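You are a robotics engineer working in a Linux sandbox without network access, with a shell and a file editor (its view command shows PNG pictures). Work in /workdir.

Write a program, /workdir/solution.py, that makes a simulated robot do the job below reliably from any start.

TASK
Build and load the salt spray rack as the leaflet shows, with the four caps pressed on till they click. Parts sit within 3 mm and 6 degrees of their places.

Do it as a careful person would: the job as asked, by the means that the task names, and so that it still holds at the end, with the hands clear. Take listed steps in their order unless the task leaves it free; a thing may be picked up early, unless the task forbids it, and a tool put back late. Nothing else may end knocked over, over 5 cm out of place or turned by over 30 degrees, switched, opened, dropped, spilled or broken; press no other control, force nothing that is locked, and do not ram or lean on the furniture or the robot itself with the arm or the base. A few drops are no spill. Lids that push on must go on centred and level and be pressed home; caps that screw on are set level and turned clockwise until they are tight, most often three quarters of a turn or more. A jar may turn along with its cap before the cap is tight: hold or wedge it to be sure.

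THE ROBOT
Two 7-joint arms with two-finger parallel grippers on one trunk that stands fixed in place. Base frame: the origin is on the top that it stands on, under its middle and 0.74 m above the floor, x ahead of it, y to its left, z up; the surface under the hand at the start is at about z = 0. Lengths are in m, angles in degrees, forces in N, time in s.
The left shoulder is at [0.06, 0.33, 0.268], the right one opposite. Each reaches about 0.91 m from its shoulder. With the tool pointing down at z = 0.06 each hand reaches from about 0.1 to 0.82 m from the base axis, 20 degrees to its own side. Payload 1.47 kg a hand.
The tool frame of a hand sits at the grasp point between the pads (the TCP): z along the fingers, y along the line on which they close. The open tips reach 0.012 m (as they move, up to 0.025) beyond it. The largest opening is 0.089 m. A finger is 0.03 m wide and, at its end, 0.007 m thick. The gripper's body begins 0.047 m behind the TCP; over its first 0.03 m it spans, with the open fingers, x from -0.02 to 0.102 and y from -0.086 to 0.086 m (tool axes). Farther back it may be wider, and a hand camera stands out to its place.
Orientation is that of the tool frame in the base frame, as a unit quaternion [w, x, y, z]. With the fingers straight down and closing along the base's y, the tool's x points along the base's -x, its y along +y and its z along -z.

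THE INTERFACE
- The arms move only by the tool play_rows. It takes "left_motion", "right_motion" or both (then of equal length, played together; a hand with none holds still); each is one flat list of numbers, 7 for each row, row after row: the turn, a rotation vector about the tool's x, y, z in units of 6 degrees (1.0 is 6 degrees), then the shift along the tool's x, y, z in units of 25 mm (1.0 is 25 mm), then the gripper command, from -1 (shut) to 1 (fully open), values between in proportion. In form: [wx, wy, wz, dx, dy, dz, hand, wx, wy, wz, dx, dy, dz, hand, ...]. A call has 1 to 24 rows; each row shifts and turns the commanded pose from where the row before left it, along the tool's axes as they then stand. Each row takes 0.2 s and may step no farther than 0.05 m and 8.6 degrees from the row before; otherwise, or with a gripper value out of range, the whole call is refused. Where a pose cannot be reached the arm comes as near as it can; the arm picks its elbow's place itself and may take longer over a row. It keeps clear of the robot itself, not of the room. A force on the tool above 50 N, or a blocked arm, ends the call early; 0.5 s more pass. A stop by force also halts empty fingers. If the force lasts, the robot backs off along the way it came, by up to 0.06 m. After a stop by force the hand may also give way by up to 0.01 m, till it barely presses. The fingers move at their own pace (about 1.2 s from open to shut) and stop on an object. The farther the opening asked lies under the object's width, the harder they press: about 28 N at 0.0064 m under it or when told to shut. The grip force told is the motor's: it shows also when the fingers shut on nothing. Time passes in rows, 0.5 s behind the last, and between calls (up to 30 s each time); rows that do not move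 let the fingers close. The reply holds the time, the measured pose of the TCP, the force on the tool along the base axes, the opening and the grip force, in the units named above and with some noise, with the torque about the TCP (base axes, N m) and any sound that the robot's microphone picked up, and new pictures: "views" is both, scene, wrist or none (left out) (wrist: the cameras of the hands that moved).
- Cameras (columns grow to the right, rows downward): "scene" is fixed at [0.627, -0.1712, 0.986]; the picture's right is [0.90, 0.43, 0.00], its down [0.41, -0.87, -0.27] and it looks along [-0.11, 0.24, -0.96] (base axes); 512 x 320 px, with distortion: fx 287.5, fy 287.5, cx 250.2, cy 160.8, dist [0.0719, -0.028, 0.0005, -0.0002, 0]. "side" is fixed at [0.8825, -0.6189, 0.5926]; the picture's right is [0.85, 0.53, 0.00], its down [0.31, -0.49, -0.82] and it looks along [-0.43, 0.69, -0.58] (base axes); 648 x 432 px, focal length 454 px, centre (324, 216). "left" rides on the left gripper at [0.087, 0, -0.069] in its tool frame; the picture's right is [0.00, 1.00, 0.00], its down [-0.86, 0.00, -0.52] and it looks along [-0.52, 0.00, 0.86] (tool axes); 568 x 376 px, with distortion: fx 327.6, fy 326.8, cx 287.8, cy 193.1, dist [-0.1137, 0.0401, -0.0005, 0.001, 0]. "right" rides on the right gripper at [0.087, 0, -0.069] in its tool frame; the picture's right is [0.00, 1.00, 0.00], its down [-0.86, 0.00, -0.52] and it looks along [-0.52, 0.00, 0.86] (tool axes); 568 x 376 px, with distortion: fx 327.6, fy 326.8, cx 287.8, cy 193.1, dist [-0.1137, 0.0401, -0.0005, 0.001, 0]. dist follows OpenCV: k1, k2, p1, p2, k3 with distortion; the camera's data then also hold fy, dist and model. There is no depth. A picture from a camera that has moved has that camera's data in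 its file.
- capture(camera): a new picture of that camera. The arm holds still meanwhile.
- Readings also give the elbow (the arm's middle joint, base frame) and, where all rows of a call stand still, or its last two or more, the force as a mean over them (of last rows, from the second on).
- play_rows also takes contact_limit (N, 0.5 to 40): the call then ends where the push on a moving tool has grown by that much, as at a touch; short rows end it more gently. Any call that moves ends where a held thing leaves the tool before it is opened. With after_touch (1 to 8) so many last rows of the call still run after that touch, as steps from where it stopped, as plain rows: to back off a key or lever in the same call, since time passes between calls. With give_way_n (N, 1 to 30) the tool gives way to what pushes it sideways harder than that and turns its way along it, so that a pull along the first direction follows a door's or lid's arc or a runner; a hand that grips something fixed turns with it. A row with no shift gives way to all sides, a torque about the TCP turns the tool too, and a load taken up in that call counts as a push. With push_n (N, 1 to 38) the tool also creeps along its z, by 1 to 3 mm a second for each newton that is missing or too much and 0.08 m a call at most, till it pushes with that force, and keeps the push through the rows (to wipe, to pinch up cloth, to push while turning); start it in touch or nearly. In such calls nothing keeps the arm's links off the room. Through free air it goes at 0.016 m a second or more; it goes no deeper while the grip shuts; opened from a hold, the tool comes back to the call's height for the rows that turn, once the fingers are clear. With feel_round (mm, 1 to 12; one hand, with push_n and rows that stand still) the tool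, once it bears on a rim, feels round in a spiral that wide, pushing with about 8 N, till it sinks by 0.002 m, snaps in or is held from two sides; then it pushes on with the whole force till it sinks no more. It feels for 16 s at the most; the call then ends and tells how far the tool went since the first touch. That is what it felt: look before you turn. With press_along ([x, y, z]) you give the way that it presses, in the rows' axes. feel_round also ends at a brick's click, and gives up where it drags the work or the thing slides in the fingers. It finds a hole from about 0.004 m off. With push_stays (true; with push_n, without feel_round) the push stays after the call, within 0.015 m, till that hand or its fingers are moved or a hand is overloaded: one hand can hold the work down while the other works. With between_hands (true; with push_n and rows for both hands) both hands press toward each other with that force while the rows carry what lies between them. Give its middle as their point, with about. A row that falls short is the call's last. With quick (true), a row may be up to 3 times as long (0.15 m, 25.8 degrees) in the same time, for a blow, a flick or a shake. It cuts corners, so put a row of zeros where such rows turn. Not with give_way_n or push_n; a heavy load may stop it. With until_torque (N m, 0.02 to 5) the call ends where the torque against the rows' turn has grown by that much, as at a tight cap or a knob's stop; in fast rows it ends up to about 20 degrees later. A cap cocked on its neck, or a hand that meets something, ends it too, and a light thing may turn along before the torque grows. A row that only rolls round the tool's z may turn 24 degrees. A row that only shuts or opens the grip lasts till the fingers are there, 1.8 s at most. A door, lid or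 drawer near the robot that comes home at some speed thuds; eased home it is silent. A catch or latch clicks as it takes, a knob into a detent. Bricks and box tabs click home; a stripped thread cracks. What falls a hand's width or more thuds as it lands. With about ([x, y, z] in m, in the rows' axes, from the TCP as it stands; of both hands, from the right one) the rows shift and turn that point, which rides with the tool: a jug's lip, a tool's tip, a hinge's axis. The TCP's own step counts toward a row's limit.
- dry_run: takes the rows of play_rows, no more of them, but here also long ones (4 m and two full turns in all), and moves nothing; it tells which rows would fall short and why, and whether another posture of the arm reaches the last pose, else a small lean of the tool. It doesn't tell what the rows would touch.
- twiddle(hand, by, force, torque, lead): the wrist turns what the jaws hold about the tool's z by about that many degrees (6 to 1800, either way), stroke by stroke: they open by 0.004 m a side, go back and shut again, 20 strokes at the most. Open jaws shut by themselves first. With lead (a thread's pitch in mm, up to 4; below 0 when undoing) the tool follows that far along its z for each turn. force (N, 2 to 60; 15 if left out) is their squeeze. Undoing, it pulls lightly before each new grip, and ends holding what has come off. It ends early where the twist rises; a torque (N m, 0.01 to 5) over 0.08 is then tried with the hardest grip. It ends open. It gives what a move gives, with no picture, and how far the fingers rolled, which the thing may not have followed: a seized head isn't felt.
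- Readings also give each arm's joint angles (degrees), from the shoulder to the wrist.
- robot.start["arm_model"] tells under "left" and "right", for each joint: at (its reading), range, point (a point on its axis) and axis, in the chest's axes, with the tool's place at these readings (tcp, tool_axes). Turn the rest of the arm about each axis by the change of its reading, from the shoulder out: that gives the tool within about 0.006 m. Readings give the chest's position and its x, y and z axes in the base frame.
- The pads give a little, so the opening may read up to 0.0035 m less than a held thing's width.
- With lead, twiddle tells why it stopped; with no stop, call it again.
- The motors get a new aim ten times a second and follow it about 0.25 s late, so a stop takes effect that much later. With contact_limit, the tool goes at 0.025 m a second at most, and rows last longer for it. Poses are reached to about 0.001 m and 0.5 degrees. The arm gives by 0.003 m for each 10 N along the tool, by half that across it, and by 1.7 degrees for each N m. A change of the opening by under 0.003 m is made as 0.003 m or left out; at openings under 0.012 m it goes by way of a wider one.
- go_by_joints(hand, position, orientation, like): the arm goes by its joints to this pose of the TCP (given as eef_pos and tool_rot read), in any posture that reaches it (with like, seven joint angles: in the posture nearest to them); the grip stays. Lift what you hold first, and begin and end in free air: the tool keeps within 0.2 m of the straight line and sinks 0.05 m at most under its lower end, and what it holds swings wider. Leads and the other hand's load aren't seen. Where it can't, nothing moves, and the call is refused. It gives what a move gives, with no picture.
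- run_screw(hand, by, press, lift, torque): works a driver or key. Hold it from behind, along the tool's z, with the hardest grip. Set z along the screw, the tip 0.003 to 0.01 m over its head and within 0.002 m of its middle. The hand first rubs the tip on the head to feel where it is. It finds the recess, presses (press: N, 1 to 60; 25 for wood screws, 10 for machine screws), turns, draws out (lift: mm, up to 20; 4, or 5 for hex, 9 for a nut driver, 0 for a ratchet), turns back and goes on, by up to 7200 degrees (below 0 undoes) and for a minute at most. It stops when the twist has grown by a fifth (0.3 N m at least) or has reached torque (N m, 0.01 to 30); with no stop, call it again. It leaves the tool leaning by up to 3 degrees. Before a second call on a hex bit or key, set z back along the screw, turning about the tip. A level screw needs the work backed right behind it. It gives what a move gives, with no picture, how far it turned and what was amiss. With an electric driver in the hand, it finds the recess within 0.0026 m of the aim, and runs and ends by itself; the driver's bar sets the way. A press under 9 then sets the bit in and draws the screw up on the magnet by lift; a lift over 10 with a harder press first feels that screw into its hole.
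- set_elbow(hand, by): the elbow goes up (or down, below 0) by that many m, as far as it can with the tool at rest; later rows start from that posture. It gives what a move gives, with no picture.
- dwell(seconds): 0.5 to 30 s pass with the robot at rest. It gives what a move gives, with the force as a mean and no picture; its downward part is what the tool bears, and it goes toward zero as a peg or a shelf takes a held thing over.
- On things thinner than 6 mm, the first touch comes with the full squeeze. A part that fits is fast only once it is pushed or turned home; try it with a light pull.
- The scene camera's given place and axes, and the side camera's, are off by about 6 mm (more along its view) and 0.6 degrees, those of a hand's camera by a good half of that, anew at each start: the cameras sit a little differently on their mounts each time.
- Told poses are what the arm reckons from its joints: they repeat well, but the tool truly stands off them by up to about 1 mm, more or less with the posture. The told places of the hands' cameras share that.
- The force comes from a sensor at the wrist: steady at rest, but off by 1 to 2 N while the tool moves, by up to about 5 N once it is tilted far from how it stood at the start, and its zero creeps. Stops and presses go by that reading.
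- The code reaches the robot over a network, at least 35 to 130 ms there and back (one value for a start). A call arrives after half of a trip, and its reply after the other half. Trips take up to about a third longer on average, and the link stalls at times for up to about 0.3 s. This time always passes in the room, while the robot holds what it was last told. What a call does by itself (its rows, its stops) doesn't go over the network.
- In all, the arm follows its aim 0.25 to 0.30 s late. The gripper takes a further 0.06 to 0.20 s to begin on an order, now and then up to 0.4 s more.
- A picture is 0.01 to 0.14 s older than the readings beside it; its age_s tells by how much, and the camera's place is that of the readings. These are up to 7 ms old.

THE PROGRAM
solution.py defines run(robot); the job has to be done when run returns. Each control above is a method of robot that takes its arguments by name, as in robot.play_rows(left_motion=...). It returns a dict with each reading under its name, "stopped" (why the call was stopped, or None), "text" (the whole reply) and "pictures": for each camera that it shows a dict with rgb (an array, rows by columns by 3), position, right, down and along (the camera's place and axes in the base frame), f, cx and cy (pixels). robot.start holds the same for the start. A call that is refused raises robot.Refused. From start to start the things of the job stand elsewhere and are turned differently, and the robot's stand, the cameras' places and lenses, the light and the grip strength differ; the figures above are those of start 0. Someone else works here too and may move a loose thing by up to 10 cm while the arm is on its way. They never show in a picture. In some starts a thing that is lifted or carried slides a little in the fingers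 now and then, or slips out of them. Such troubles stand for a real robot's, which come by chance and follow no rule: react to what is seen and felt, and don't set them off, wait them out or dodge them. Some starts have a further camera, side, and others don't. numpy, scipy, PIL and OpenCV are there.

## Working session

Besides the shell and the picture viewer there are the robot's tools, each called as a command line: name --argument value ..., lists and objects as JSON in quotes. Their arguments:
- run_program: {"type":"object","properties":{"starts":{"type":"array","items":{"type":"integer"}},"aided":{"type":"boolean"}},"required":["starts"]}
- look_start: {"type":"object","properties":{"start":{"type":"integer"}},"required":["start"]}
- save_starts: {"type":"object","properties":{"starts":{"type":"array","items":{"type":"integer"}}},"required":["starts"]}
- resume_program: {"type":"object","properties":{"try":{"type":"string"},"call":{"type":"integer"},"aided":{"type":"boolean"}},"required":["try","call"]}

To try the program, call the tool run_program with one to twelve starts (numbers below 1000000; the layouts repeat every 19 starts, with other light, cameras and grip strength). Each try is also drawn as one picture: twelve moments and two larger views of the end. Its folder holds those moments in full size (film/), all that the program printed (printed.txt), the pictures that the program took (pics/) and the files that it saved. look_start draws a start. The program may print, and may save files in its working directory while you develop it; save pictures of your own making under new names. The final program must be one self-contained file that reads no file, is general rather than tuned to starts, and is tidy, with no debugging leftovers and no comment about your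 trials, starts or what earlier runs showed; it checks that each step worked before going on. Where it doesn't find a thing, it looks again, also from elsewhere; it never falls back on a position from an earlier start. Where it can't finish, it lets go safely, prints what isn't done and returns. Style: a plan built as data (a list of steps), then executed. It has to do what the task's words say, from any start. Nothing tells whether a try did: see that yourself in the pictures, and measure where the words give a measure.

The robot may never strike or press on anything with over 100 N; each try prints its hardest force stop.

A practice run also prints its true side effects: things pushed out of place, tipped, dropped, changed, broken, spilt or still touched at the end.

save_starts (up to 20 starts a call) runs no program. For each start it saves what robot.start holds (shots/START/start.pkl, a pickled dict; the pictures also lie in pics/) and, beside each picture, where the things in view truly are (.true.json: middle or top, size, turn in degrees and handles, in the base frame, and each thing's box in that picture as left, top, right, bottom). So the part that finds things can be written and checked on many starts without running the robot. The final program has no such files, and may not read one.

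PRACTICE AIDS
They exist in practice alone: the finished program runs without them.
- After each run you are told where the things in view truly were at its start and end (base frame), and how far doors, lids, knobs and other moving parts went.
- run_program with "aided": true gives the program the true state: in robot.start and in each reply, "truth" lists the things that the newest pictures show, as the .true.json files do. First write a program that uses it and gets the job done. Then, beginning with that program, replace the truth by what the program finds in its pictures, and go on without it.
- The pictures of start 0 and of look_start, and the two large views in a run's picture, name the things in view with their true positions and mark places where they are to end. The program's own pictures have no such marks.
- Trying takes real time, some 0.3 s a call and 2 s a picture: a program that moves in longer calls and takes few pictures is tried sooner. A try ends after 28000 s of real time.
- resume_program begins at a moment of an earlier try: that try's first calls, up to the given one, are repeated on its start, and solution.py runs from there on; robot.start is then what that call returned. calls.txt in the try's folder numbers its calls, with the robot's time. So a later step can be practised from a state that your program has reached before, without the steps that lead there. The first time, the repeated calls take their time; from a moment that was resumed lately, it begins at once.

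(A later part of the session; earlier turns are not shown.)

```bash
cd /workdir && cat src/c_vision.py
```

```text
# -------------------------------------------------------------------- vision

def camera_pose(picture):
    return pose(picture["position"], np.array([picture[axis] for axis in ("right", "down", "along")]).T)


class Camera:
    """What is known about a hand camera beyond what the robot tells."""

    def __init__(self):
        self.error = np.zeros(6)
        self.gains = np.ones(3, np.float32)


class View:
    """One picture of a hand camera."""

    def __init__(self, picture, camera, mount, opening):
        self.camera, self.lens = camera, picture
        self.told = camera_pose(picture)
        self.tool = self.told @ inv(mount)
        self.raw = cv2.GaussianBlur(np.asarray(picture["rgb"], np.float32), (0, 0), 0.7)
        self.say = 1 - 0.85 * ramp(self.raw.max(2), 243, 251)      # glare tells little about a colour
        self.update()
        self.cover = np.ones(self.raw.shape[:2], np.float32)
        self.cover[3:-3, 3:-3] = -1
        for solid in fingers(opening):
            self.paint(apply(self.tool, solid.vertices), 1)
        self.bare = self.cover.copy()

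    def update(self):
        self.place()
        self.rgb = self.raw * self.camera.gains
        self.maps = {}

    def place(self):
        self.pose = nudged(self.told, self.camera.error)
        self.inverse = inv(self.pose)

    def flatten(self, points):
        """Points as tangents off the camera's axis, with their depths."""
        local = apply(self.inverse.astype(points.dtype), points)
        depth = np.maximum(local[..., 2], 0.005)
        return local[..., :2] / depth[..., None], depth

    def pixels(self, flat):
        k1, k2, p1, p2, _ = map(float, self.lens["dist"])
        x, y = flat[..., 0], flat[..., 1]
        r2 = np.minimum(x * x + y * y, 2)
        radial = 1 + (k1 + k2 * r2) * r2
        u = x * radial + 2 * p1 * x * y + p2 * (r2 + 2 * x * x)
        v = y * radial + 2 * p2 * x * y + p1 * (r2 + 2 * y * y)
        return np.stack([self.lens["f"] * u + self.lens["cx"], self.lens["fy"] * v + self.lens["cy"]], -1)

    def project(self, points):
        return self.pixels(self.flatten(points)[0])

    def paint(self, corners, height):
        """Notes that all below that height is hidden where the picture shows this solid."""
        if len(corners) == 8:
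            corners = np.vstack([np.linspace(a, b, 8) for a, b in combinations(corners, 2)])
        hull = cv2.convexHull(np.int32(np.clip(self.project(corners), -2000, 2000)))
        cv2.fillConvexPoly(self.cover, hull, height)
        cv2.polylines(self.cover, [hull], True, height, 5)

    def allow_for(self, things):
        """From now on, leaves out what these things may hide."""
        solids = [apply(thing.pose, solid.vertices) for thing in things for solid in thing.kind.solids]
        self.cover = np.full_like(self.bare, -1)
        for corners in sorted(solids, key=lambda corners: corners[:, 2].max()):
            self.paint(corners, corners[:, 2].max() - 0.002)
        self.cover = np.maximum(self.cover, self.bare)

    def lookup(self, image, pixels):
        column = np.clip(pixels[..., 0] + 0.5, 0, image.shape[1] - 1).astype(int)
        row = np.clip(pixels[..., 1] + 0.5, 0, image.shape[0] - 1).astype(int)
        return image[row, column]

    def sees(self, points):
        return self.lookup(self.cover, self.project(points)) < points[..., 2]

    def likeness(self, colour):
        """For each pixel, from 0 to 1, how well it has that colour."""
        if colour not in self.maps:
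            self.maps = {colour: colour_map(self.rgb, colour)}
        return self.maps[colour]


def colour_map(rgb, colour):
    red, green, blue = cv2.split(rgb)
    level = np.maximum(np.maximum(red, green), blue) + 10
    redness, yellowness = (red - green) / level, (green - blue) / level
    neutral = ramp(redness, -0.07, -0.03) * ramp(redness, 0.15, 0.10) * ramp(yellowness, -0.14, -0.08)
    maps = {
        "blue": lambda: ramp(redness + yellowness, -0.14, -0.26),
        "orange": lambda: ramp(redness, 0.24, 0.32),
        "yellow": lambda: ramp(yellowness - 0.6 * np.maximum(redness, 0), 0.13, 0.20),
        "green": lambda: ramp(redness, -0.03, -0.06) * ramp(yellowness, 0.02, 0.05) * ramp(yellowness, 0.2, 0.16),
        "grey": lambda: ramp(abs(redness + yellowness), 0.16, 0.11) * ramp(yellowness - redness, 0.13, 0.08),
        "white": lambda: neutral * ramp(level, 90, 120) * (0.4 + 0.6 * ramp(yellowness + level / 5000, 0.04, 0.06)),
        "paper": lambda: cv2.morphologyEx(cv2.medianBlur(ramp(maps["white"](), 0.5, 0.8), 5), cv2.MORPH_CLOSE, np.ones((41, 41))),
        "black": lambda: np.maximum(neutral * ramp(level, 130, 90), ramp(level, 60, 45)),
        "streak": lambda: ramp(cv2.morphologyEx(blue, cv2.MORPH_TOPHAT, np.ones((11, 11))), 8, 26)}
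    return maps[colour]()


def agreement(colour, views, points, unseen=0.3):
    """How well, from 0 to 1, the views agree that a point has that colour."""
    points = np.float32(points)
    votes, voters = np.full(points.shape[:-1], 0.6 * unseen, np.float32), np.full(points.shape[:-1], 0.6, np.float32)
    for view in views:
        pixels = view.project(points)
        say = (view.lookup(view.cover, pixels) < points[..., 2]) * view.lookup(view.say, pixels)
        votes += say * view.lookup(view.likeness(colour), pixels)
        voters += say
    return votes / voters


def guesses(rest, views, spots):
    """Poses, each with a rough score, in which a thing may rest this way on one of the spots."""
    middle = rest.inside.mean(0)
    size = norm((rest.inside - middle)[:, :2], axis=1).max()
    ring = rod(2 * size + 0.015, *[rest.inside[:, 2].max()] * 2, sides=8).vertices
    here = agreement(rest.colour, views, spots + middle)
    spots, here = spots[here > 0.42], here[here > 0.42]
    contrast = here - agreement(rest.colour, views, spots[:, None] + ring).mean(1)
    spots = spots[np.argsort(-contrast)[:min((contrast > 0.15).sum(), 1500)]]
    for yaw in np.arange(-rest.period / 2, rest.period / 2 + 0.1, np.clip(np.degrees(1.5 * rest.grid / size), 4, 15)):
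        turned = turn(Z, yaw)
        likely = spots[agreement(rest.colour, views, spots[:, None] + apply(turned, rest.inside[::7])).mean(1) > 0.42]
        inside, outside = (agreement(rest.colour, views, likely[:, None] + apply(turned, probes)).mean(1)
                           for probes in (rest.inside, rest.outside))
        for score, spot in zip(inside - outside, likely):
            if score > 0.12:
                yield score, pose(spot) @ turned @ rest.pose


def search(kind, views, ground, count):
    """The likeliest sites of such things, each with the best guesses for the ways to rest there."""
    for _, rests in groupby(kind.rests, lambda rest: rest.colour):
        ranked = sorted(((score, where, rest) for rest in rests
                         for score, where in guesses(rest, views, ground(rest.grid))), key=lambda guess: -guess[0])
        for _ in range(count):
            if not ranked:
                break
            best, first, rest = ranked[0]
            skins = np.vstack([apply(guess[1], kind.skin[:12]) for guess in ranked])
            same = Thing(kind, first).distance(skins).reshape(-1, 12).mean(1) < 2.5 * rest.grid
            ways = {}
            for score, where, rest in compress(ranked, same):
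                if score > 0.7 * best and len(ways) < 8:
                    ways.setdefault((rest, round(where[2, 3], 3), round(angle(where[:3, 2], first[:3, 2]) / 60)), (rest, where))
            yield list(ways.values())
            ranked = list(compress(ranked, ~same))


def outline(thing, view, marks=True):
    """Points in sight on a thing's outline and around its marks, with their outward normals and tints."""
    kind, focal = thing.looks or thing.kind, view.lens["f"]
    facing = (view.pose[:3, 3] - thing.position) @ thing.axis > 0
    shapes = [(solid, kind.tint) for solid in kind.solids] + (kind.marks if marks and facing else [])
    hulls, loops, result = [], [], []
    for solid, _ in shapes:
        vertices = apply(thing.pose, solid.vertices)
        flat = view.flatten(vertices)[0] * focal
        order = cv2.convexHull(np.float32(flat), returnPoints=False).ravel()
        after = np.roll(order, -1)
        lengths = norm(flat[after] - flat[order], axis=1)
        normals = unit(flat[after] - flat[order])[:, ::-1] * (1, -1)
        ends = np.cumsum(lengths)
        count = int(np.clip(ends[-1] / 2.5, 12, 100))
        stations = (np.arange(count) + 0.5) * ends[-1] / count
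        side = np.searchsorted(ends, stations)
        share = ((ends[side] - stations) / lengths[side])[:, None]
        hulls.append((normals, (normals * flat[order]).sum(1)))
        loops.append((vertices[order[side]] * share + vertices[after[side]] * (1 - share), normals[side]))
    for index, (points, normals) in enumerate(loops):
        keep = view.sees(points)
        if index < len(kind.solids):
            flat = view.flatten(points)[0] * focal
            for sides, offsets in hulls[:index] + hulls[index + 1:]:
                keep &= (flat @ sides.T - offsets).max(1) > 1
        result.append((points[keep], normals[keep], np.tile(shapes[index][1], (keep.sum(), 1))))
    return [np.vstack(column) for column in zip(*result)]


def find_edges(thing, view, reach):
    """For the outline's points: how many pixels outward the picture has the edge, and how clear that is."""
    points, normals, tints = outline(thing, view)
    if not len(points):
        return points, normals, np.zeros(0), np.zeros(0)
    steps = np.arange(-reach - 1, reach + 1.01, 0.5)
    across = view.flatten(points)[0][:, None] + normals[:, None] * steps[:, None] / view.lens["f"]
    profile = cv2.remap(view.rgb, np.float32(view.pixels(across)), None, cv2.INTER_CUBIC)
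    slope = profile[:, :-2] - profile[:, 2:]
    strength = np.where(tints.any(1)[:, None], (slope * tints[:, None]).sum(2), norm(slope, axis=2) / np.sqrt(3))
    steps, rows = steps[2:-2], np.arange(len(points))
    before, here, after = strength[:, :-2], strength[:, 1:-1], strength[:, 2:]
    peaks = here * (here >= before) * (here > after) * np.exp(-(steps / reach) ** 2)
    best = peaks.argmax(1)
    before, here, after = before[rows, best], here[rows, best], after[rows, best]
    offsets = steps[best] + 0.25 * (after - before) / np.maximum(2 * here - before - after, 1e-6)
    clarity = ramp(here, 2, 8) * (peaks[rows, best] > 0)
    return points, normals, np.where(clarity > 0, offsets, 0), clarity


def sensitivity(frame, points, gradient):
    """How the offsets change as the points are carried along by a nudge of a frame."""
    return np.c_[gradient @ frame[:3, :3], np.cross(points - frame[:3, 3], gradient) @ frame[:3, :3]]


def stiffness(thing, slack, frame=np.eye(4)):
    """The weight of a thing's former pose, from its slack in mm and degrees along a frame's axes."""
    into = np.kron(np.eye(2), frame[:3, :3].T @ thing.pose[:3, :3])
    return into.T @ np.diag((np.array(slack) * np.repeat((0.001, np.pi / 180), 3)) ** -2.0) @ into


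def fit(things, views, slacks, reaches=(5, 4, 3, 2, 2, 2), frame=np.eye(4), camera=None):
    """Draws the things' outlines onto the edges in the views; with a camera, also finds how that sits."""
    former = [(thing.pose, stiffness(thing, slack, frame)) for thing, slack in zip(things, np.reshape(slacks, (-1, 6)))]
    size = 6 * len(things) + 6
    for reach in reaches:
        matrix, pull = np.zeros((size, size)), np.zeros(size)
        matrix[-6:, -6:] = np.diag(np.repeat((0.004, 0.008), 3) ** -2.0)
        if camera:
            pull[-6:] = -matrix[-6:, -6:] @ camera.error
        for index, (thing, (start, weight)) in enumerate(zip(things, former)):
            own = slice(6 * index, 6 * index + 6)
            matrix[own, own] += weight
            pull[own] -= weight @ difference(start, thing.pose)
            matched = total = 0
            for view in views:
                points, normals, offsets, clarity = find_edges(thing, view, reach)
                flat, depth = view.flatten(points)
                gradient = np.c_[normals, -(normals * flat).sum(1)] @ view.pose[:3, :3].T
                gradient *= view.lens["f"] / depth[:, None]
                rows = np.zeros((len(points), size))
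                rows[:, own] = sensitivity(thing.pose, points, gradient)
                if view.camera is camera:
                    rows[:, -6:] = -sensitivity(view.pose, points, gradient)
                trust = 0.5 * clarity / (1 + (offsets / (0.4 * reach)) ** 2)
                matrix += rows.T @ (rows * trust[:, None])
                pull += rows.T @ (trust * offsets)
                matched += (clarity * (abs(offsets) < 1.2)).sum()
                total += len(points)
            thing.score = matched / max(total, 20)
        step = np.linalg.solve(matrix, pull).reshape(-1, 6)
        for thing, own in zip(things, step):
            thing.pose = nudged(thing.pose, own)
        if camera:
            camera.error += step[-1]
            for view in views:
                view.place()


def spill(thing, colour, views):
    """How much of what lies just outside a thing's outline has that colour too."""
    samples = [0]
    for view in views:
        points, normals, _ = outline(thing, view, marks=False)
        beyond = view.pixels(view.flatten(points)[0] + 4 * normals / view.lens["f"])
        samples += list(view.lookup(view.likeness(colour), beyond))
    return np.mean(samples)


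RESTING = (5, 5, 1, 0.5, 0.5, 15)
LOOSE = (5, 5, 5, 10, 10, 15)


def settle(kind, rest, where, views, slack):
    """A guess drawn onto the pictures, scored by its edges and by its colour."""
    thing = Thing(kind, where, looks=rest.looks)
    views = [view for view in views if view.sees(apply(where, kind.skin[:50])).any()]
    fit([thing], views, slack, np.linspace(2000 * rest.grid, 2, 7))
    inside = agreement(rest.colour, views, apply(thing.pose @ inv(rest.pose), rest.inside)).mean()
    thing.score *= ramp(inside - spill(thing, rest.colour, views), 0.1, 0.5) * (1 if len(views) > 1 else 0.5)
    return thing


def detect(kind, views, ground, count):
    """All that looks like this kind of thing on some ground, the best likeness first."""
    found = []
    for ways in search(kind, views, ground, count):
        fits = [(settle(kind, rest, where, views, RESTING), rest) for rest, where in ways]
        thing, rest = max(fits, key=lambda pair: pair[0].score)
        leaning = settle(kind, rest, thing.pose, views, LOOSE)
        found.append(leaning if leaning.score > thing.score + 0.1 else thing)
    distinct = []
    for thing in sorted(found, key=lambda thing: -thing.score):
        if all(other.distance(apply(thing.pose, kind.skin[:200])).min() > -0.001 for other in distinct):
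            distinct.append(thing)
    return distinct


def slid(thing, views):
    """The best fit of a thing within a few mm along its length, where a single fit may catch on a wrong end."""
    lengthwise = np.eye(3)[np.ptp(thing.kind.vertices, axis=0).argmax() if abs(thing.axis[2]) < 0.5 else 1]
    tries = [Thing(thing.kind, thing.pose @ pose(by * lengthwise), looks=thing.looks) for by in (0, -0.003, 0.003, -0.006, 0.006)]
    for seen in tries:
        fit([seen], views, RESTING, (4, 3, 2, 2))
    best = max(tries, key=lambda seen: seen.score)
    return replace(best, score=thing.score) if best.score > tries[0].score + 0.02 else thing


def mouth_cue(cap, view):
    """Above zero if a view shows a cap's dark mouth at its -z end or a closed face at the other, else below."""
    sight = unit(view.pose[:3, 3] - cap.position) @ cap.axis
    middle, rim = (apply(cap.pose, rod(size, *[0.0085 * np.sign(sight)] * 2, sides=12).vertices) for size in (0.005, 0.017))
    dark, bright = (np.median(view.lookup(view.rgb[..., 0], view.project(ring))) for ring in (middle, rim))
    return np.sign(sight) * ramp(abs(sight), 0.35, 0.9) * view.sees(middle).all() * np.clip(dark / bright - 0.85, -0.15, 0.15)


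def groove_cue(cap, view):
    """Above zero if a view shows the groove around a cap toward its +z end, below zero if toward the other."""
    ring = rod(0.021, 0, 0).vertices
    ring = ring[unit(ring) @ unit(apply(inv(cap.pose), view.pose[:3, 3])) > 0.45]
    ring = ring[view.sees(apply(cap.pose, ring))]
    if len(ring) < 3:
        return 0
    side = apply(cap.pose, ring + np.linspace(-0.006, 0.006, 25)[:, None, None] * Z)
    profile = cv2.remap(view.rgb[..., 0], np.float32(view.project(side)), None, cv2.INTER_CUBIC).mean(1)
    dips = 1 - profile[4:-4] / np.minimum(profile[:-8], profile[8:])
    return max(dips[-6:].max(), 0) - max(dips[:6].max(), 0)


def righted(cap, views):
    """A cap's best fit, with its closed end at +z: by its outline alone, it may stand or lie in several ways."""
    def verdict(seen):
        return np.mean([mouth_cue(seen, view) + groove_cue(seen, view) for view in views])

    ways = [np.eye(4)] + [turn(Z, yaw) @ ON_ITS_SIDE for yaw in range(0, 180, 30)]
    tries = [Thing(CAP, cap.pose)] + [Thing(CAP, pose(cap.position) @ way) for way in ways]
    for seen in tries:
        fit([seen], views, (2, 2, 2, 3, 3, 15))
    best = max(tries, key=lambda seen: seen.score + 2 * abs(verdict(seen)) + 0.05 * (seen is tries[0]))
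    return replace(best, pose=best.pose @ turn(X, 180 * (verdict(best) < 0)))
```

```bash
cd /workdir && cat src/d_arm.py src/e_bench.py
```

```text
# ---------------------------------------------------------------------- arms

UPPER_ARM, FOREARM, WRIST_OFFSET, TOOL_LENGTH = 0.2977, 0.3512, 0.076, 0.247
POINTING_DOWN = turn(X, 180)
SLANT = 25      # between the fingers and the line of sight to what is looked at


class Trouble(Exception):
    """Something went wrong that another look and another try may mend."""


class Dropped(Trouble):
    """The held part has left the fingers."""


class Lost(Trouble):
    """A loose part is no longer where it was seen."""

    def __init__(self, thing):
        super().__init__(f"the {thing.kind.name} is not where it was")
        self.thing = thing


class DeadEnd(Trouble):
    """Something that few more tries are worth spending on."""


def in_rows(start, goal):
    """The way from one pose to another, in steps that a row can take."""
    step = difference(start, goal)
    count = int(max(norm(step[:3]) / 0.045, np.degrees(norm(step[3:])) / 8)) + 1
    return [nudged(start, step * index / count) for index in range(1, count)] + [goal]


class Arm:
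    """One arm with its hand and camera. The robot's rows are steps on from the pose in `at`."""

    def __init__(self, robot, name, readings):
        self.robot, self.name, self.readings = robot, name, readings
        self.shoulder = np.add(readings["chest position"], readings["arm_model"][name]["point"][0])
        self.side = np.sign(self.shoulder[1])
        self.at, self.asked = self.measured, WIDEST
        self.camera = Camera()
        self.mount = inv(self.at) @ camera_pose(readings["pictures"][name])
        self.home = pose((0.42, 0.50 * self.side, 0.36)) @ turn(Z, 20 * self.side) @ POINTING_DOWN
        self.held = self.grasp = self.rested = None      # the held thing has its pose in the tool frame
        self.clicks = 0

    def read(self, what):
        return np.array(self.readings[f"{self.name}_{what}"])

    @property
    def measured(self):
        return pose(self.read("eef_pos"), Rotation.from_quat(np.roll(self.read("tool_rot"), -1)).as_matrix())

    @property
    def opening(self):
        return float(self.read("opening"))

    @property
    def load(self):
        """The held thing, where it is now."""
        return Thing(self.held.kind, self.measured @ self.held.pose)

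    def outward(self, position, pointing=-Z):
        """The level direction from the shoulder to the wrist."""
        return unit((position - TOOL_LENGTH * pointing - self.shoulder) * (1, 1, 0))

    def untwisted(self, position, pointing):
        """The tool pose for which the last joint stands at about the middle of its range."""
        x, y, _ = self.outward(position, pointing)
        return pose(position) @ swing(-Z, pointing) @ turn(Z, np.degrees(np.arctan2(y, x))) @ POINTING_DOWN

    def twist(self, tool):
        return np.degrees(difference(self.untwisted(tool[:3, 3], tool[:3, 2]), tool)[5])

    def joints(self, tool):
        """Shoulder, elbow and wrist with the elbow up, and how far short of its full stretch the arm is."""
        pointing, outward = tool[:3, 2], self.outward(tool[:3, 3], tool[:3, 2])
        flange = tool[:3, 3] - TOOL_LENGTH * pointing
        along = unit(flange - self.shoulder) - 0.3 * Z
        wrist = flange - WRIST_OFFSET * unit(along - pointing * (along @ pointing))
        span = norm(wrist - self.shoulder)
        bend = np.arccos(np.clip((UPPER_ARM ** 2 + span ** 2 - FOREARM ** 2) / (2 * UPPER_ARM * span), -1, 1))
        rise = np.arcsin((wrist - self.shoulder)[2] / span) + bend
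        elbow = self.shoulder + UPPER_ARM * (np.cos(rise) * outward + np.sin(rise) * Z)
        return self.shoulder, elbow, wrist, UPPER_ARM + FOREARM - span

    def reaches(self, tool):
        _, _, wrist, spare = self.joints(tool)
        return 0.012 < spare < 0.535 and norm((wrist - self.shoulder)[:2]) > 0.08 and abs(self.twist(tool)) < 145

    def strain(self, tool):
        """How awkward a pose is, from 0 to about 1."""
        spare = self.joints(tool)[3]
        stretched, folded, crossed = ramp(spare, 0.06, 0.01), ramp(spare, 0.48, 0.535), ramp(-tool[1, 3] * self.side, 0.2, 0.35)
        return (stretched + folded + ramp(abs(self.twist(tool)), 60, 145)) / 2 + 2 * crossed

    def path(self, start, goal, stride=0.04):
        """Poses from one to another, with the last joint turning the way that stays within its range."""
        twists = self.twist(start), self.twist(goal)
        turning = angle(start[:3, 2], goal[:3, 2]) + abs(twists[1] - twists[0])
        turning += angle(*(self.outward(end[:3, 3], end[:3, 2]) for end in (start, goal)))
        count = int(max(norm(goal[:3, 3] - start[:3, 3]) / stride, turning / 7)) + 1
        poses = []
        for share in np.arange(1, count) / count:
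            blend = start + share * (goal - start)
            poses.append(self.untwisted(blend[:3, 3], unit(blend[:3, 2])) @ turn(Z, np.interp(share, (0, 1), twists)))
        return poses + [goal]

    def viewpoint(self, target, heading, away, lean=0, slant=SLANT):
        """The tool pose that has the camera look at a spot, toward a heading and from that far away."""
        tool = turn(np.cross(self.outward(target), Z), lean) @ turn(Z, heading + 180) @ POINTING_DOWN
        return pose(target - apply(tool, self.mount[:3, 3] + away * apply(turn(Y, -slant), Z))) @ tool

    def rows(self, poses):
        steps = [difference(a, b) for a, b in zip([self.at] + poses, poses)]
        grip = np.clip(2 * self.asked / WIDEST - 1, -1, 1)
        return {f"{self.name}_motion": [float(number) for step in steps
                                        for number in (*np.degrees(step[3:]) / 6, *step[:3] / 0.025, grip)]}

    def can_follow(self, poses):
        stride = len(poses) // 24 + 1
        return "fall short" not in self.robot.dry_run(**self.rows(poses[::-stride][::-1]))["text"]

    def play(self, poses, **options):
        """Moves through the poses. Tells whether it got to the end without being stopped."""
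        poses = [row for a, b in zip([self.at] + poses, poses) for row in in_rows(a, b)]
        for first in range(0, len(poses), 24):
            batch = poses[first:first + 24]
            reply = self.robot.play_rows(**self.rows(batch), views="none", **options)
            self.readings.update(reply)
            self.clicks += any(sound in str(reply.get("heard")) for sound in ("snap", "click"))
            self.at = self.measured if reply["stopped"] else batch[-1]
            if self.held and ("left the tool" in str(reply["stopped"]) or self.opening < self.grasp.width * 0.4):
                raise Dropped(f"the {self.held.kind.name} left the fingers")
            if reply["stopped"]:
                return False
        return True

    def move(self, goal, stride=0.04, **options):
        return self.play(self.path(self.at, goal, stride), **options)

    def hone(self, goal):
        """Moves to a pose, then takes out what the readings still show it to be off by."""
        self.move(goal, 0.015)
        for _ in range(3):
            error = difference(self.measured, goal)
            if norm(error[:2]) < 0.00035 and abs(error[2]) < 0.001 and norm(error[3:]) < 0.004:
                break
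            self.at = self.measured
            self.move(goal)

    def open(self, opening=WIDEST):
        self.held = None
        if opening != self.asked:
            self.asked = opening
            self.play([self.at])

    def shut(self):
        self.asked = 0
        self.play([self.at])
        self.play([self.at])

    def feel_round(self):
        self.play([self.at] * 2, push_n=9, feel_round=4)
        self.at = self.measured

    def raise_elbow(self):
        if self.read("elbow")[2] < self.joints(self.at)[1][2] - 0.04:
            self.readings.update(self.robot.set_elbow(hand=self.name, by=0.25))

    def look(self):
        return View(self.robot.capture(camera=self.name)["pictures"][self.name], self.camera, self.mount, self.opening)


# --------------------------------------------------------------------- bench

BENCH = (0.12, -0.60), (0.82, 0.56)
HAND_SKIN = skin(HAND + fingers(0.022))
FINGER_SKIN = skin(fingers(0.022)[:4], 0.002)


class Bench:
    """What is known to be where: the base, the leaflet, the board under the kit and the parts."""

    def __init__(self):
        self.base = self.leaflet = self.mat = None
        self.loose, self.built = [], {}
        self.clutter = self.at_first = np.zeros((0, 3))

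    @property
    def things(self):
        return [thing for thing in (self.base, self.leaflet) if thing] + self.loose + list(self.built.values())

    def others(self, *things):
        return [other for other in self.things if other not in things]

    def seat(self, step):
        return self.base.pose @ shift(z=0.012) @ pose(step.place)

    def chart_mat(self, views):
        """Finds the green board, and takes whatever unknown stands on it for clutter to keep off."""
        for view in views:
            view.allow_for(self.things)
        spots = lattice(BENCH, 0.003, MAT_TOP)
        green = agreement("green", views, spots, 0.5)
        sure = cv2.morphologyEx(np.uint8(green > 0.7), cv2.MORPH_OPEN, np.ones((5, 5))) > 0
        if not sure.any():
            raise Trouble("the kit board is not in sight")
        middle, size, yaw = cv2.minAreaRect(np.float32(spots[sure][:, :2]))
        self.mat = Thing(MAT, shift(*middle) @ turn(Z, yaw + 90 * (size[0] > size[1])))
        fit([self.mat], [view for view in views if view.pose[2, 3] > 0.35], (3, 3, 0.1, 0.1, 0.1, 1))
        spots, taken = spots.reshape(-1, 3), cv2.morphologyEx(np.uint8(green < 0.3), cv2.MORPH_OPEN, np.ones((2, 2))).ravel() > 0
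        for thing in self.loose:
            if thing.position[2] > 0.035:       # a tall part hides the holder that it stands in
                taken |= thing.distance(spots + 0.015 * Z) < 0.006
        taken = spots[taken & (self.off_mat(spots) < -0.008)]
        self.clutter = np.vstack([taken + height * Z for height in (0.005, 0.015, 0.025)])
        self.at_first = self.cloud()

    def off_mat(self, points):
        """How far outside the board's edge points lie, as seen from above."""
        return (abs(apply(inv(self.mat.pose), points)[:, :2]) - MAT.vertices[:, :2].max(0)).max(1)

    def ground(self, area, *without):
        """For a spacing, gives the spots within an area on which a thing may rest."""
        def spots_at(spacing):
            spots = lattice(area, spacing, 0).reshape(-1, 3)
            edge = self.off_mat(spots)
            levels = [spots[edge > -0.01], spots[edge < 0.01] + MAT_TOP * Z]
            for thing in self.others(*without):
                if thing.kind in (BASE, RAIL):
                    top = spots + (thing.position[2] + thing.kind.solids[0].top) * Z
                    levels.append(top[thing.distance(top) < 0.005])
            return np.vstack(levels)
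        return spots_at

    def carry_rack(self, motion):
        """Books that the base has slid over the board, with all that is on it."""
        motion = levelled(motion @ self.base.pose, BASE_MIDDLE) @ inv(self.base.pose)
        for thing in (self.base, *self.built.values()):
            thing.pose = motion @ thing.pose

    def cloud(self, *without):
        """Points on everything that is in the way, but for these things."""
        clutter = self.clutter
        for thing in without:
            clutter = clutter[thing.distance(clutter) > 0.004]
        return np.vstack([clutter, -Z] + [apply(thing.pose, thing.kind.skin) for thing in self.others(*without)])

    def room(self, arm, tool, opening, cloud, held=None):
        """How much room the hand, what it holds and the arm have at a pose."""
        local, solids = apply(inv(tool), cloud), HAND + fingers(opening)
        local = np.vstack([local[norm(local + 0.11 * Z, axis=1) < 0.23], Z])
        gaps = [distance(solids, local).min(), apply(tool, vertices_of(HAND))[:, 2].min() - MAT_TOP]
        if held:
            gaps.append(held.distance(local).min())
        if self.leaflet:
            shoulder, elbow, wrist, _ = arm.joints(tool)
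            links = np.vstack([np.linspace(shoulder, elbow, 10)[3:], np.linspace(elbow, wrist, 12)])
            gaps.append(self.leaflet.distance(links).min() - 0.055)
            gaps.append(self.leaflet.distance(apply(tool, vertices_of(solids))).min() - 0.004)
        return min(gaps)

    def tips_over_floor(self, tool, opening):
        """How far the ends of the fingers stay above the top or the board, whichever is under them."""
        tips = apply(tool, finger_ends(opening))
        return (tips[:, 2] - MAT_TOP * (self.off_mat(tips) < 0.0015)).min()

    def free_spots(self, arms):
        """Places on the board that are and were bare, those first that have room and that both arms reach well."""
        spots, cloud = lattice(BENCH, 0.02, MAT_TOP).reshape(-1, 3), np.vstack([self.cloud(), self.at_first])
        spots = spots[self.off_mat(spots) < -0.02]
        room = (cdist(spots[:, :2], cloud[:, :2]) - 0.3 * np.minimum(cloud[:, 2], 0.12)).min(1)
        spots, room = spots[room > 0.015], room[room > 0.015]
        reach = np.max([norm(spots - arm.shoulder, axis=1) for arm in arms], axis=0)
        return spots[np.argsort(reach + 0.25 * ramp(room, 0.045, 0.015))]

    def next_step(self, kind):
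        return next(step for step in PLAN if step.kind is kind and step not in self.built)

    def missing(self, kind):
        return sum(step.kind is kind for step in PLAN) - sum(thing.kind is kind for thing in self.things)

    def adopt(self, kind, views, area):
        """Looks through the views for the parts of a kind that are not accounted for."""
        for view in views:
            view.allow_for(self.things)
        for thing in detect(kind, views, self.ground(area), 2 * self.missing(kind) + 2):
            if self.missing(kind) and thing.score > 0.3 and not any(map(thing.overlaps, self.things)):
                self.loose.append(thing)

    def recognise(self, thing, views):
        """A loose part as the views show it at or near its place, or None."""
        for view in views:
            view.allow_for(self.others(thing))
        found = [seen for seen in detect(thing.kind, views, self.ground(around(thing.position, 0.035), thing), 2)
                 if seen.score > 0.25 and not any(map(seen.overlaps, self.others(thing)))]
        unmoved = Thing(thing.kind, thing.pose, looks=thing.looks)
        if not found or found[0].score < 0.6:
            fit([unmoved], views, (3, 3, 3, 6, 6, 10), (7, 5, 4, 3, 2, 2))
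            found += [unmoved] if unmoved.score > 0.6 else []
        best = max(found, key=lambda seen: seen.score, default=None)
        return best and slid(best, views)

    def track(self, thing, views, slack, reaches=(7, 5, 4, 3, 2, 2), frame=np.eye(4)):
        """A thing as the views show it near where it was, with how well they do."""
        for view in views:
            view.allow_for(self.others(thing))
        seen = Thing(thing.kind, thing.pose, looks=thing.looks)
        fit([seen], views, slack, reaches, frame)
        return seen
```

```bash
cd /workdir && cat src/f_job.py dev.py
```

```text
# -------------------------------------------------------- moving and looking

SWEEP = [(0.28, 0.25, 180), (0.47, 0.30, 180), (0.47, 0.33, -90), (0.47, 0.28, 90), (0.50, 0.02, 90)]
LEVEL = (4, 4, 0.4, 0.2, 0.2, 4)
FINGER_GREY = (1.045, 1.0, 0.955)


class Scout:
    """Takes the hands about the bench without touching anything, and finds out where things are."""

    def __init__(self, robot):
        readings = dict(robot.start)
        self.arms = [Arm(robot, name, readings) for name in ("right", "left")]
        self.bench = Bench()
        self.active = self.arms[0]
        self.looks = []         # each spot that was looked at, with the line of sight

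    def partner(self, arm):
        return self.arms[arm is self.arms[0]]

    def raised(self, arm, tool, height):
        """The pose lifted till hand and load are above that height, and drawn in if that is out of reach."""
        corners = vertices_of(HAND + fingers(arm.asked))
        if arm.held:
            corners = np.vstack([corners, apply(arm.held.pose, arm.held.kind.vertices)])
        tool = shift(z=max(height - apply(tool, corners)[:, 2].min(), 0)) @ tool
        while arm.joints(tool)[3] < 0.012 and tool[0, 3] > 0.3:
            tool = pose(-0.005 * arm.outward(tool[:3, 3], tool[:3, 2])) @ tool
        return tool

    def travel(self, arm, goal, alone=True):
        """Goes up, across and down to a pose by the lowest way that is clear. Tells whether there is one."""
        other = self.partner(arm)
        if alone:
            self.park(other)
            self.active = arm
        arm.at = arm.measured
        cloud = np.vstack([self.bench.cloud(), apply(other.at, HAND_SKIN)])
        opening = arm.opening if arm.held else arm.asked

        def clear(start, end, room):
            return all(self.bench.room(arm, tool, opening, cloud, arm.held) > room for tool in arm.path(start, end, 0.025))

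        for height in (0.13, 0.17, 0.22, 0.29):
            start, end = self.raised(arm, arm.at, height), self.raised(arm, goal, height)
            across = (end - start)[:3, 3] * (1, 1, 0)
            slanted = pose(unit(across) * min(start[2, 3] - arm.at[2, 3], norm(across) / 2)) @ start
            if arm.held and arm.reaches(slanted) and clear(arm.at, slanted, 0.008):
                start = slanted
            if not (clear(start, end, 0.012) and clear(end, goal, 0.002)):
                continue
            stops = [arm.at, start, end, goal]
            legs = [arm.path(a, b) for a, b in zip(stops, stops[1:]) if norm(a - b) > 0.002]
            if legs and not arm.can_follow(sum(legs, [])):
                continue
            for leg in legs:
                if not arm.play(leg):
                    raise Trouble(f"the {arm.name} arm was stopped on its way")
            arm.raise_elbow()
            return True
        return False

    def park(self, arm):
        if norm(arm.at - arm.home) > 0.05:
            if not self.travel(arm, arm.home, alone=False):
                arm.move(self.raised(arm, arm.at, 0.3))
                arm.move(arm.home)

    def look(self, target, away, subject=None, along=np.zeros(3)):
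        """A picture of a spot from a new side on which it shows well, if need be along some axis."""
        obstacles = cKDTree(self.bench.cloud(*[subject] if subject else []))
        earlier = [ray for spot, ray in self.looks[::-1] if norm(spot - target) < 0.01]
        cloud, options = self.bench.cloud(), []
        for arm, heading, lean, farther in product(self.arms, range(0, 360, 20), (0, 15, 30), (0, 0.07)):
            tool = arm.viewpoint(target, heading, away + farther, lean)
            if not arm.held and arm.reaches(tool):
                ray = apply(tool, arm.mount[:3, 3]) - target
                hidden = ramp(obstacles.query(np.linspace(target, target + ray, 16)[2:])[0].min(), 0.022, 0.005)
                stale = sum(weight * ramp(angle(ray, old), 42, 10) for weight, old in zip((2, 2, 0.7, 0.5, 0.3, 0.3), earlier))
                cost = stale + 2 * hidden - 6 * abs(unit(ray) @ along) + lean / 50 + 10 * farther + arm.strain(tool) / 2
                cost += abs(arm.twist(tool) - arm.twist(arm.at)) / 500 + 0.4 * (arm is not self.active)
                options.append((cost + norm(target - arm.shoulder) * 3, arm, tool, ray))
        for _, arm, tool, ray in sorted(options, key=lambda option: option[0]):
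            if self.bench.room(arm, tool, WIDEST, cloud) > 0.015:
                arm.asked = WIDEST
                if self.travel(arm, tool):
                    self.looks.append((target, ray))
                    return arm.look()
        raise Trouble("no place to look from")

    def look_around(self, target, away, count, subject=None):
        return [self.look(target, away, subject) for _ in range(count)]

    def sweep(self, offset=0.0):
        """Pictures of the whole bench from high up."""
        views = []
        for arm in self.arms:
            for x, y, heading in SWEEP:
                target = np.array((x + offset, y * arm.side, 0))
                arm.asked = WIDEST
                if self.travel(arm, arm.viewpoint(target, -heading * arm.side + 600 * offset, 0.48)):
                    views.append(arm.look())
        return views

    def find_fixture(self, kind, views, area, support):
        """The base, the leaflet or the nearer of the rails that are built in."""
        sites = search(kind, views, lambda spacing: lattice(area, spacing, support).reshape(-1, 3), 3)
        ranks = {Thing(kind, where): rank for rank, ways in enumerate(sites) for _, where in ways}
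        for thing in ranks:
            fit([thing], views, (10, 10, 0.4, 0.3, 0.3, 6), (12, 10, 8, 6, 5, 4, 3, 3))
        best = max(ranks, key=lambda thing: thing.score - 0.04 * ranks[thing] - 5 * (kind is RAIL) * thing.position[0], default=None)
        if not best or best.score < 0.2:
            raise Trouble(f"the {kind.name} is not in sight")
        if kind is not LEAFLET and best.pose[0, 0] < 0:
            best.pose = best.pose @ turn(Z, 180)
        return best

    def find_rack(self):
        """Looks whether the base, with all that is on it, still stands where it did, and follows it if not."""
        bench = self.bench
        views = self.look_around(bench.base.position + 0.04 * Z, 0.31, 3)
        landmark = bench.built.get(next(step for step in PLAN if step.kind is RAIL), bench.base)
        seen = bench.track(landmark, views, LEVEL)
        if seen.score < 0.45:
            for view in views:
                view.allow_for([])
            with suppress(Trouble):
                found = self.find_fixture(landmark.kind, views, around(seen.position, 0.12), landmark.foot)
                seen = found if found.score > seen.score + 0.15 else seen
        if seen.score > 0.35:
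            bench.carry_rack(seen.pose @ inv(landmark.pose))
        return views

    def calibrate(self, arm, far_views):
        """Finds how a hand's camera sits on its mount, by looking at the base from three sides."""
        base, views = self.bench.base, [view for view in far_views if view.camera is arm.camera]
        for heading in (90, 180, 270)[::int(arm.side)]:
            if self.travel(arm, arm.viewpoint(base.position + 0.02 * X, heading, 0.28)):
                views.append(arm.look())
        seen = [Thing(BASE, levelled(base.pose, BASE_MIDDLE))] + [Thing(RAIL, rail.pose) for rail in self.bench.loose]
        fit(seen, views, [(10, 10, 0.02, 0.02, 0.02, 5)] + [LOOSE] * len(self.bench.loose), (14, 12, 10, 8, 6, 4, 3, 2, 2, 2), camera=arm.camera)
        if seen[0].score < 0.55:
            arm.camera.error[:] = 0
            raise Trouble(f"the {arm.name} camera does not agree with the base")
        base.pose = seen[0].pose
        return views

    def balance_colours(self, views):
        """Sets each camera's gains so that the base shows as a plain grey; till that is found, by the fingers."""
        def greys(view):
            if not self.bench.base:
                return view.raw[cv2.erode(np.uint8(view.bare > 0), np.ones((25, 25)), borderValue=0) > 0] / FINGER_GREY
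            spots = apply(self.bench.base.pose, lattice(((-0.03, -0.07), (0.04, 0.07)), 0.02, 0.012).reshape(-1, 3))
            return view.lookup(view.raw, view.project(spots[view.sees(spots)]))

        for arm in self.arms:
            samples = np.vstack([np.zeros((0, 3))] + [greys(view) for view in views if view.camera is arm.camera])
            if len(samples):
                gains = np.float32(1 / np.median(samples, axis=0))
                arm.camera.gains = gains / gains.mean()
        for view in views:
            view.update()

    def survey(self, offset):
        """Finds everything on the bench."""
        bench = self.bench
        views = self.sweep(offset)
        bench.base, bench.loose = None, []
        self.balance_colours(views)
        bench.base = self.find_fixture(BASE, views, ((0.25, -0.45), (0.72, 0.45)), MAT_TOP)
        self.balance_colours(views)
        bench.leaflet = self.find_fixture(LEAFLET, views, ((0.10, -0.35), (0.50, 0.35)), 0)
        bench.chart_mat(views)
        bench.adopt(RAIL, views, BENCH)
        views = [view for arm in self.arms[::-1] for view in self.calibrate(arm, views)]
        self.balance_colours(views)
        bench.leaflet.pose = bench.track(bench.leaflet, views, (10, 10, 0.4, 0.3, 1, 6)).pose
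        bench.loose = []
        for kind in (RAIL, POST, YELLOW_BOLT, BLACK_BOLT, CAP, COUPON):
            bench.adopt(kind, views, BENCH)
        bench.chart_mat(views)

    def hunt(self, kind, near=None):
        """Looks for missing parts of a kind, first around a spot and then all over the bench."""
        bench, wanted = self.bench, self.bench.missing(kind)
        if wanted <= 0:
            return
        if near is not None:
            for away, reach in ((0.30, 0.14), (0.40, 0.25)):
                if bench.missing(kind) == wanted:
                    bench.adopt(kind, self.look_around(near * (1, 1, 0), away, 3), around(near, reach))
        for offset in (0.02, -0.03):
            if bench.missing(kind) == wanted:
                bench.adopt(kind, self.sweep(offset), BENCH)
        if bench.missing(kind) == wanted:
            raise DeadEnd(f"a {kind.name} is nowhere to be seen")

    def examine(self, thing):
        """Finds a loose part's exact pose from close by."""
        bench, kind = self.bench, thing.kind
        top = thing.position + (0.03 * thing.axis if kind is COUPON else 0)
        views = self.look_around(top, 0.27 if kind is RAIL else 0.20, 2, thing)
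        for last in (False, True):
            found = bench.recognise(thing, views)
            if last or found and found.score > 0.6:
                break
            views.append(self.look(top, 0.22, thing))
        if not found:
            raise Lost(thing)
        if kind is CAP:
            found = righted(found, views)
        thing.pose, thing.score, thing.looks = found.pose, found.score, found.looks


# ---- DEV logging (not part of the final program)
import time as _time, traceback as _tb, json as _json
np.set_printoptions(precision=1, suppress=True, linewidth=250)
_S = {'log': None, 'rd': None, 'calls': 0, 'pics': 0, 'depth': 0, 'events': []}
def _log(*a):
    if _S['log'] is None: _S['log'] = open('log.txt', 'w')
    print(f"{_S['calls']:4d}", ' ' * _S['depth'], *a, file=_S['log'], flush=True)
def _f(x):
    if isinstance(x, Thing): return f"{x.kind.name}{x.position * 1e3} t{angle(x.axis, Z):.0f} s{x.score:.2f}"
    if isinstance(x, Arm): return x.name
    if isinstance(x, Step): return x.text
    if isinstance(x, Kind): return x.name
    if isinstance(x, np.ndarray) and x.shape == (4, 4): return f"P{x[:3, 3] * 1e3}"
    if isinstance(x, np.ndarray) and x.shape == (3,): return f"{x * 1e3}"
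    if isinstance(x, Grasp): return f"{x.role}/{x.lean}"
    if isinstance(x, View): return f"v{x.n}"
    if isinstance(x, (list, tuple)): return '[' + ', '.join(_f(y) for y in x[:5]) + ']' if not (x and isinstance(x[0], (int, float)) and len(x) > 4) else ''
    if isinstance(x, (float, np.floating)): return f"{x:.4g}"
    return '' if callable(x) or x is None else str(x)[:90]
def _wrap(cls, name, after=None):
    orig = getattr(cls, name)
    def w(self, *a, **k):
        _log('>', name, *[_f(x) for x in a]); _S['depth'] += 1
        try:
            r = orig(self, *a, **k)
        except Trouble as e:
            _S['depth'] -= 1
            if not hasattr(e, 'logged'): e.logged = 1; _log('!!', name, e); _S['events'].append(f"{_S['calls']}:{str(e)[:44]}")
            raise
        _S['depth'] -= 1
        extra = after(self, *a) if after else ''
        if r is not None or extra: _log('<', name, _f(r), extra)
        return r
    setattr(cls, name, w)
for _n in ('survey', 'hunt', 'attempt', 'take', 'set_down', 'hand_over', 'insert', 'press', 'press_home', 'verify', 'inspect', 'mend', 'aim', 'find_rack', 'feel_in', 'lower'): _wrap(Builder, _n)
_wrap(Builder, 'calibrate', lambda s, a, v: f"{a.camera.error[:3] * 1e3} {np.round(np.degrees(a.camera.error[3:]), 2).tolist()} {_f(s.bench.base)}")
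_wrap(Builder, 'examine', lambda s, t: _f(t))
def _after(cls, name, fn):
    orig = getattr(cls, name)
    def w(self, *a, **k):
        r = orig(self, *a, **k); m = fn(self, r, *a, **k)
        if m: _log(name, m)
        return r
    setattr(cls, name, w)
_after(Builder, 'find_fixture', lambda s, r, *a: _f(r))
_after(Builder, 'sight', lambda s, r, step, v: f"{step.text} {_f(v)} {_f(r[0])} off {(r[0].position - s.bench.seat(step)[:3, 3]) * 1e3}")
_after(Builder, 'travel', lambda s, r, arm, goal, alone=True: '' if r else f"NO WAY {arm.name} {_f(goal)}")
_after(Builder, 'close_on', lambda s, r, arm, t, g: f"{r} {arm.name} {_f(g)} w{arm.opening * 1e3:.1f} F{arm.read('grasp_force')} off{difference(arm.measured, t.pose @ g.pose)[:3] * 1e3} tw{arm.twist(arm.at):.0f}")
_after(Bench, 'adopt', lambda s, r, kind, *a: ' | '.join(_f(t) for t in s.loose if t.kind is kind) or kind.name + ' none')
_after(Bench, 'chart_mat', lambda s, r, v: f"{_f(s.mat)} clutter {len(s.clutter)}")
_after(Bench, 'track', lambda s, r, t, v, slack, reaches=0, frame=np.eye(4): f"{t.kind.name} {_f(v)} d{frame[:3, :3].T @ (r.position - t.position) * 1e3} r{np.degrees(frame[:3, :3].T @ t.pose[:3, :3] @ difference(t.pose, r.pose)[3:])} s{r.score:.2f}")
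_after(Arm, 'hone', lambda s, r, goal: f"{(s.measured - goal)[:3, 3] * 1e3} {np.degrees(difference(goal, s.measured)[3:])}")
_look = Arm.look
def _look2(self):
    v = _look(self); v.n = _S['calls']; _S['pics'] += 1
    _json.dump({'error': self.camera.error.tolist(), 'gains': self.camera.gains.tolist(), 'mount': self.mount.tolist(), 'opening': self.opening,
                'held': self.held and [self.held.kind.name, self.held.pose.tolist()],
                'things': [[t.kind.name, t.pose.tolist()] for t in _S['b'].bench.things]}, open(f"state_{v.n:03d}.json", 'w'))
    return v
Arm.look = _look2
_init = Builder.__init__
def _init2(self, robot): _init(self, robot); _S['b'] = self
Builder.__init__ = _init2
class _Robot:
    def __init__(self, r): self._r = r; self.start = r.start; self.Refused = r.Refused
    def __getattr__(self, n):
        def call(**k):
            _S['calls'] += 1
            try: r = getattr(self._r, n)(**k)
            except self.Refused as e: _log('REFUSED', n, e); raise
            h = 'left' if 'left_motion' in k else 'right'
            if n == 'dry_run' and 'fall short' in r['text']: _log('dry', r['text'][:230].replace('\n', ' '))
            if n == 'play_rows' and (r['stopped'] or 'contact_limit' in k or r.get('heard') or np.abs(r[h + '_ft_force']).max() > 6):
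                _log('  .', h[0], np.array(r[h + '_eef_pos']) * 1e3, 'F', r[h + '_ft_force'], 'w', r[h + '_opening'], r.get('heard') or '', (r['stopped'] or '')[:50])
            if n == 'set_elbow': _log('set_elbow', k['hand'])
            if 't' in r: _S['t'] = r['t']
            if n == 'capture' and r.get('truth'):
                T = r['truth']['things'] if isinstance(r['truth'], dict) else r['truth']
                _S['truths'] = (_S.get('truths', []) + [T])[-3:]
                _S['truth'] = {(t['name'], *np.round(t['centre'], 2)): t for T in _S['truths'] for t in T if 'centre' in t}
            return r
        return call
_run = run
def run(robot):
    t0 = _time.time()
    try: _run(_Robot(robot))
    except Exception: _log(_tb.format_exc()); print(_tb.format_exc()[-600:])
    print(f"calls {_S['calls']} pics {_S['pics']} t {_S.get('t')} real {_time.time() - t0:.0f}", _S['events'][:12])
_after(Builder, 'choose_grasp', lambda s, r, step, t: t in s.bench.loose and _S['depth'] > 1 and r[1] and f"{r[0]:.1f} {r[1].name} {_f(r[2])} c{r[2].cost:.1f} open{r[3] * 1e3:.0f}")
_after(Bench, 'carry_rack', lambda s, r, m: f"{_f(s.base)} by {(s.base.position - apply(inv(m), s.base.position)) * 1e3} yaw {np.degrees(rotation_vector(s.base.pose))[2]:.2f}")


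# ---- saved states, resuming and injected drops
import pickle as _pk
_K = {k.name: k for k in (BASE, LEAFLET, COUPON, POST, RAIL, CAP, BLACK_BOLT, YELLOW_BOLT)}
def _dump(b):
    B = b.bench; T = lambda t: (t.kind.name, t.pose, t.score, bool(t.looks))
    return dict(base=T(B.base), leaflet=T(B.leaflet), loose=[T(t) for t in B.loose], built=[PLAN.index(s) for s in B.built],
                mat=(np.ptp(B.mat.kind.vertices, axis=0)[:2], B.mat.pose), clutter=B.clutter, at_first=B.at_first, pressed=[PLAN.index(s) for s in b.pressed],
                arms=[(a.camera.error, a.camera.gains, a.mount, a.shoulder, a.asked) for a in b.arms], active=b.arms.index(b.active))
def _restore(b, d):
    B = b.bench; T = lambda t: Thing(_K[t[0]], t[1], t[2], COUPON.rests[0].looks if t[3] else None)
    B.base, B.leaflet, B.loose, B.clutter = T(d['base']), T(d['leaflet']), [T(t) for t in d['loose']], d['clutter']
    B.built = {PLAN[i]: Thing(PLAN[i].kind, B.seat(PLAN[i])) for i in d['built']}
    B.mat = Thing(MAT, d['mat'][1] @ turn(Z, 90 * (d['mat'][0][0] > d['mat'][0][1]))); b.pressed = {PLAN[i] for i in d['pressed']}
    for a, s in zip(b.arms, d['arms']): a.camera.error, a.camera.gains, a.mount, a.shoulder, a.asked = s
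    b.active = b.arms[d['active']]; B.at_first = d.get('at_first', B.cloud())
_advance = Builder.advance
class _Enough(Exception): pass
def _advance2(self):
    if not any(a.held for a in self.arms): _pk.dump(_dump(self), open(f"b_{_S['calls']:04d}.pkl", 'wb'))
    if len(self.undone) <= globals().get('UNTIL', -1): raise _Enough()
    return _advance(self)
Builder.advance = _advance2
if 'RESUME' in globals():
    def _survey(self, offset): _restore(self, _pk.load(open(RESUME, 'rb')))
    Builder.survey = _survey
    _rinit = _Robot.__init__
    def _rinit2(self, r):
        _rinit(self, r); self.start = {**_pk.load(open('/workdir/shots/0/start.pkl', 'rb')), **{k: v for k, v in r.start.items() if k != 'pictures'}}
        _S['calls'] = CALL
    _Robot.__init__ = _rinit2
# DROPS = {plan index: chance}: the fingers are opened at a random row of the first carry for that step
if 'DROPS' in globals():
    import random as _random, os as _os
    _rng = _random.Random(globals().get('SEED', _os.getcwd()))
    _take = Builder.take
    def _take2(self, step, thing):
        _S['drop'] = None
        arm = _take(self, step, thing)
        if _rng.random() < DROPS.pop(PLAN.index(step), 0) and arm.grasp.role == 'top':
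            _S['drop'] = [arm, _rng.randint(*globals().get('ROWS', (0, 9)))]
        return arm
    Builder.take = _take2
    _rows = Arm.rows
    _play = Arm.play
    def _play2(self, poses, **options):
        d = _S.get('drop')
        if not (d and d[0] is self and self.held) or options: return _play(self, poses, **options)
        if d[1] >= len(poses): d[1] -= len(poses); return _play(self, poses, **options)
        _S['drop'] = None
        m = self.rows(poses[:24]); key = next(iter(m))
        for i in range(d[1], len(m[key]) // 7): m[key][7 * i + 6] = 2 * (self.grasp.width + 0.008) / WIDEST - 1
        self.readings.update(self.robot.play_rows(**m, views='none')); self.at = self.measured
        _log('INJECTED DROP', self.held.kind.name, _f((poses[d[1]] @ self.held.pose)[:3, 3]))
        raise Dropped('injected ' + self.held.kind.name)
    Arm.play = _play2
def _truth(kind):
    word = {'black bolt': 'black', 'yellow bolt': 'yellow', 'post': 'rack post'}.get(kind.name, kind.name)
    return [t for t in _S.get('truth', {}).values() if word in t['name']]
def _said(s, r, kind, *a):
    return ' | '.join(f"{np.array(t['centre']) * 1e3} t{t.get('tilt', 0)}" for t in _truth(kind)
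                      if not any(norm(x.position - t['centre']) < 0.005 for x in s.things if x.kind is kind))
_after(Bench, 'adopt', lambda s, r, kind, *a: _said(s, r, kind) and 'UNMATCHED TRUTH ' + _said(s, r, kind))
```

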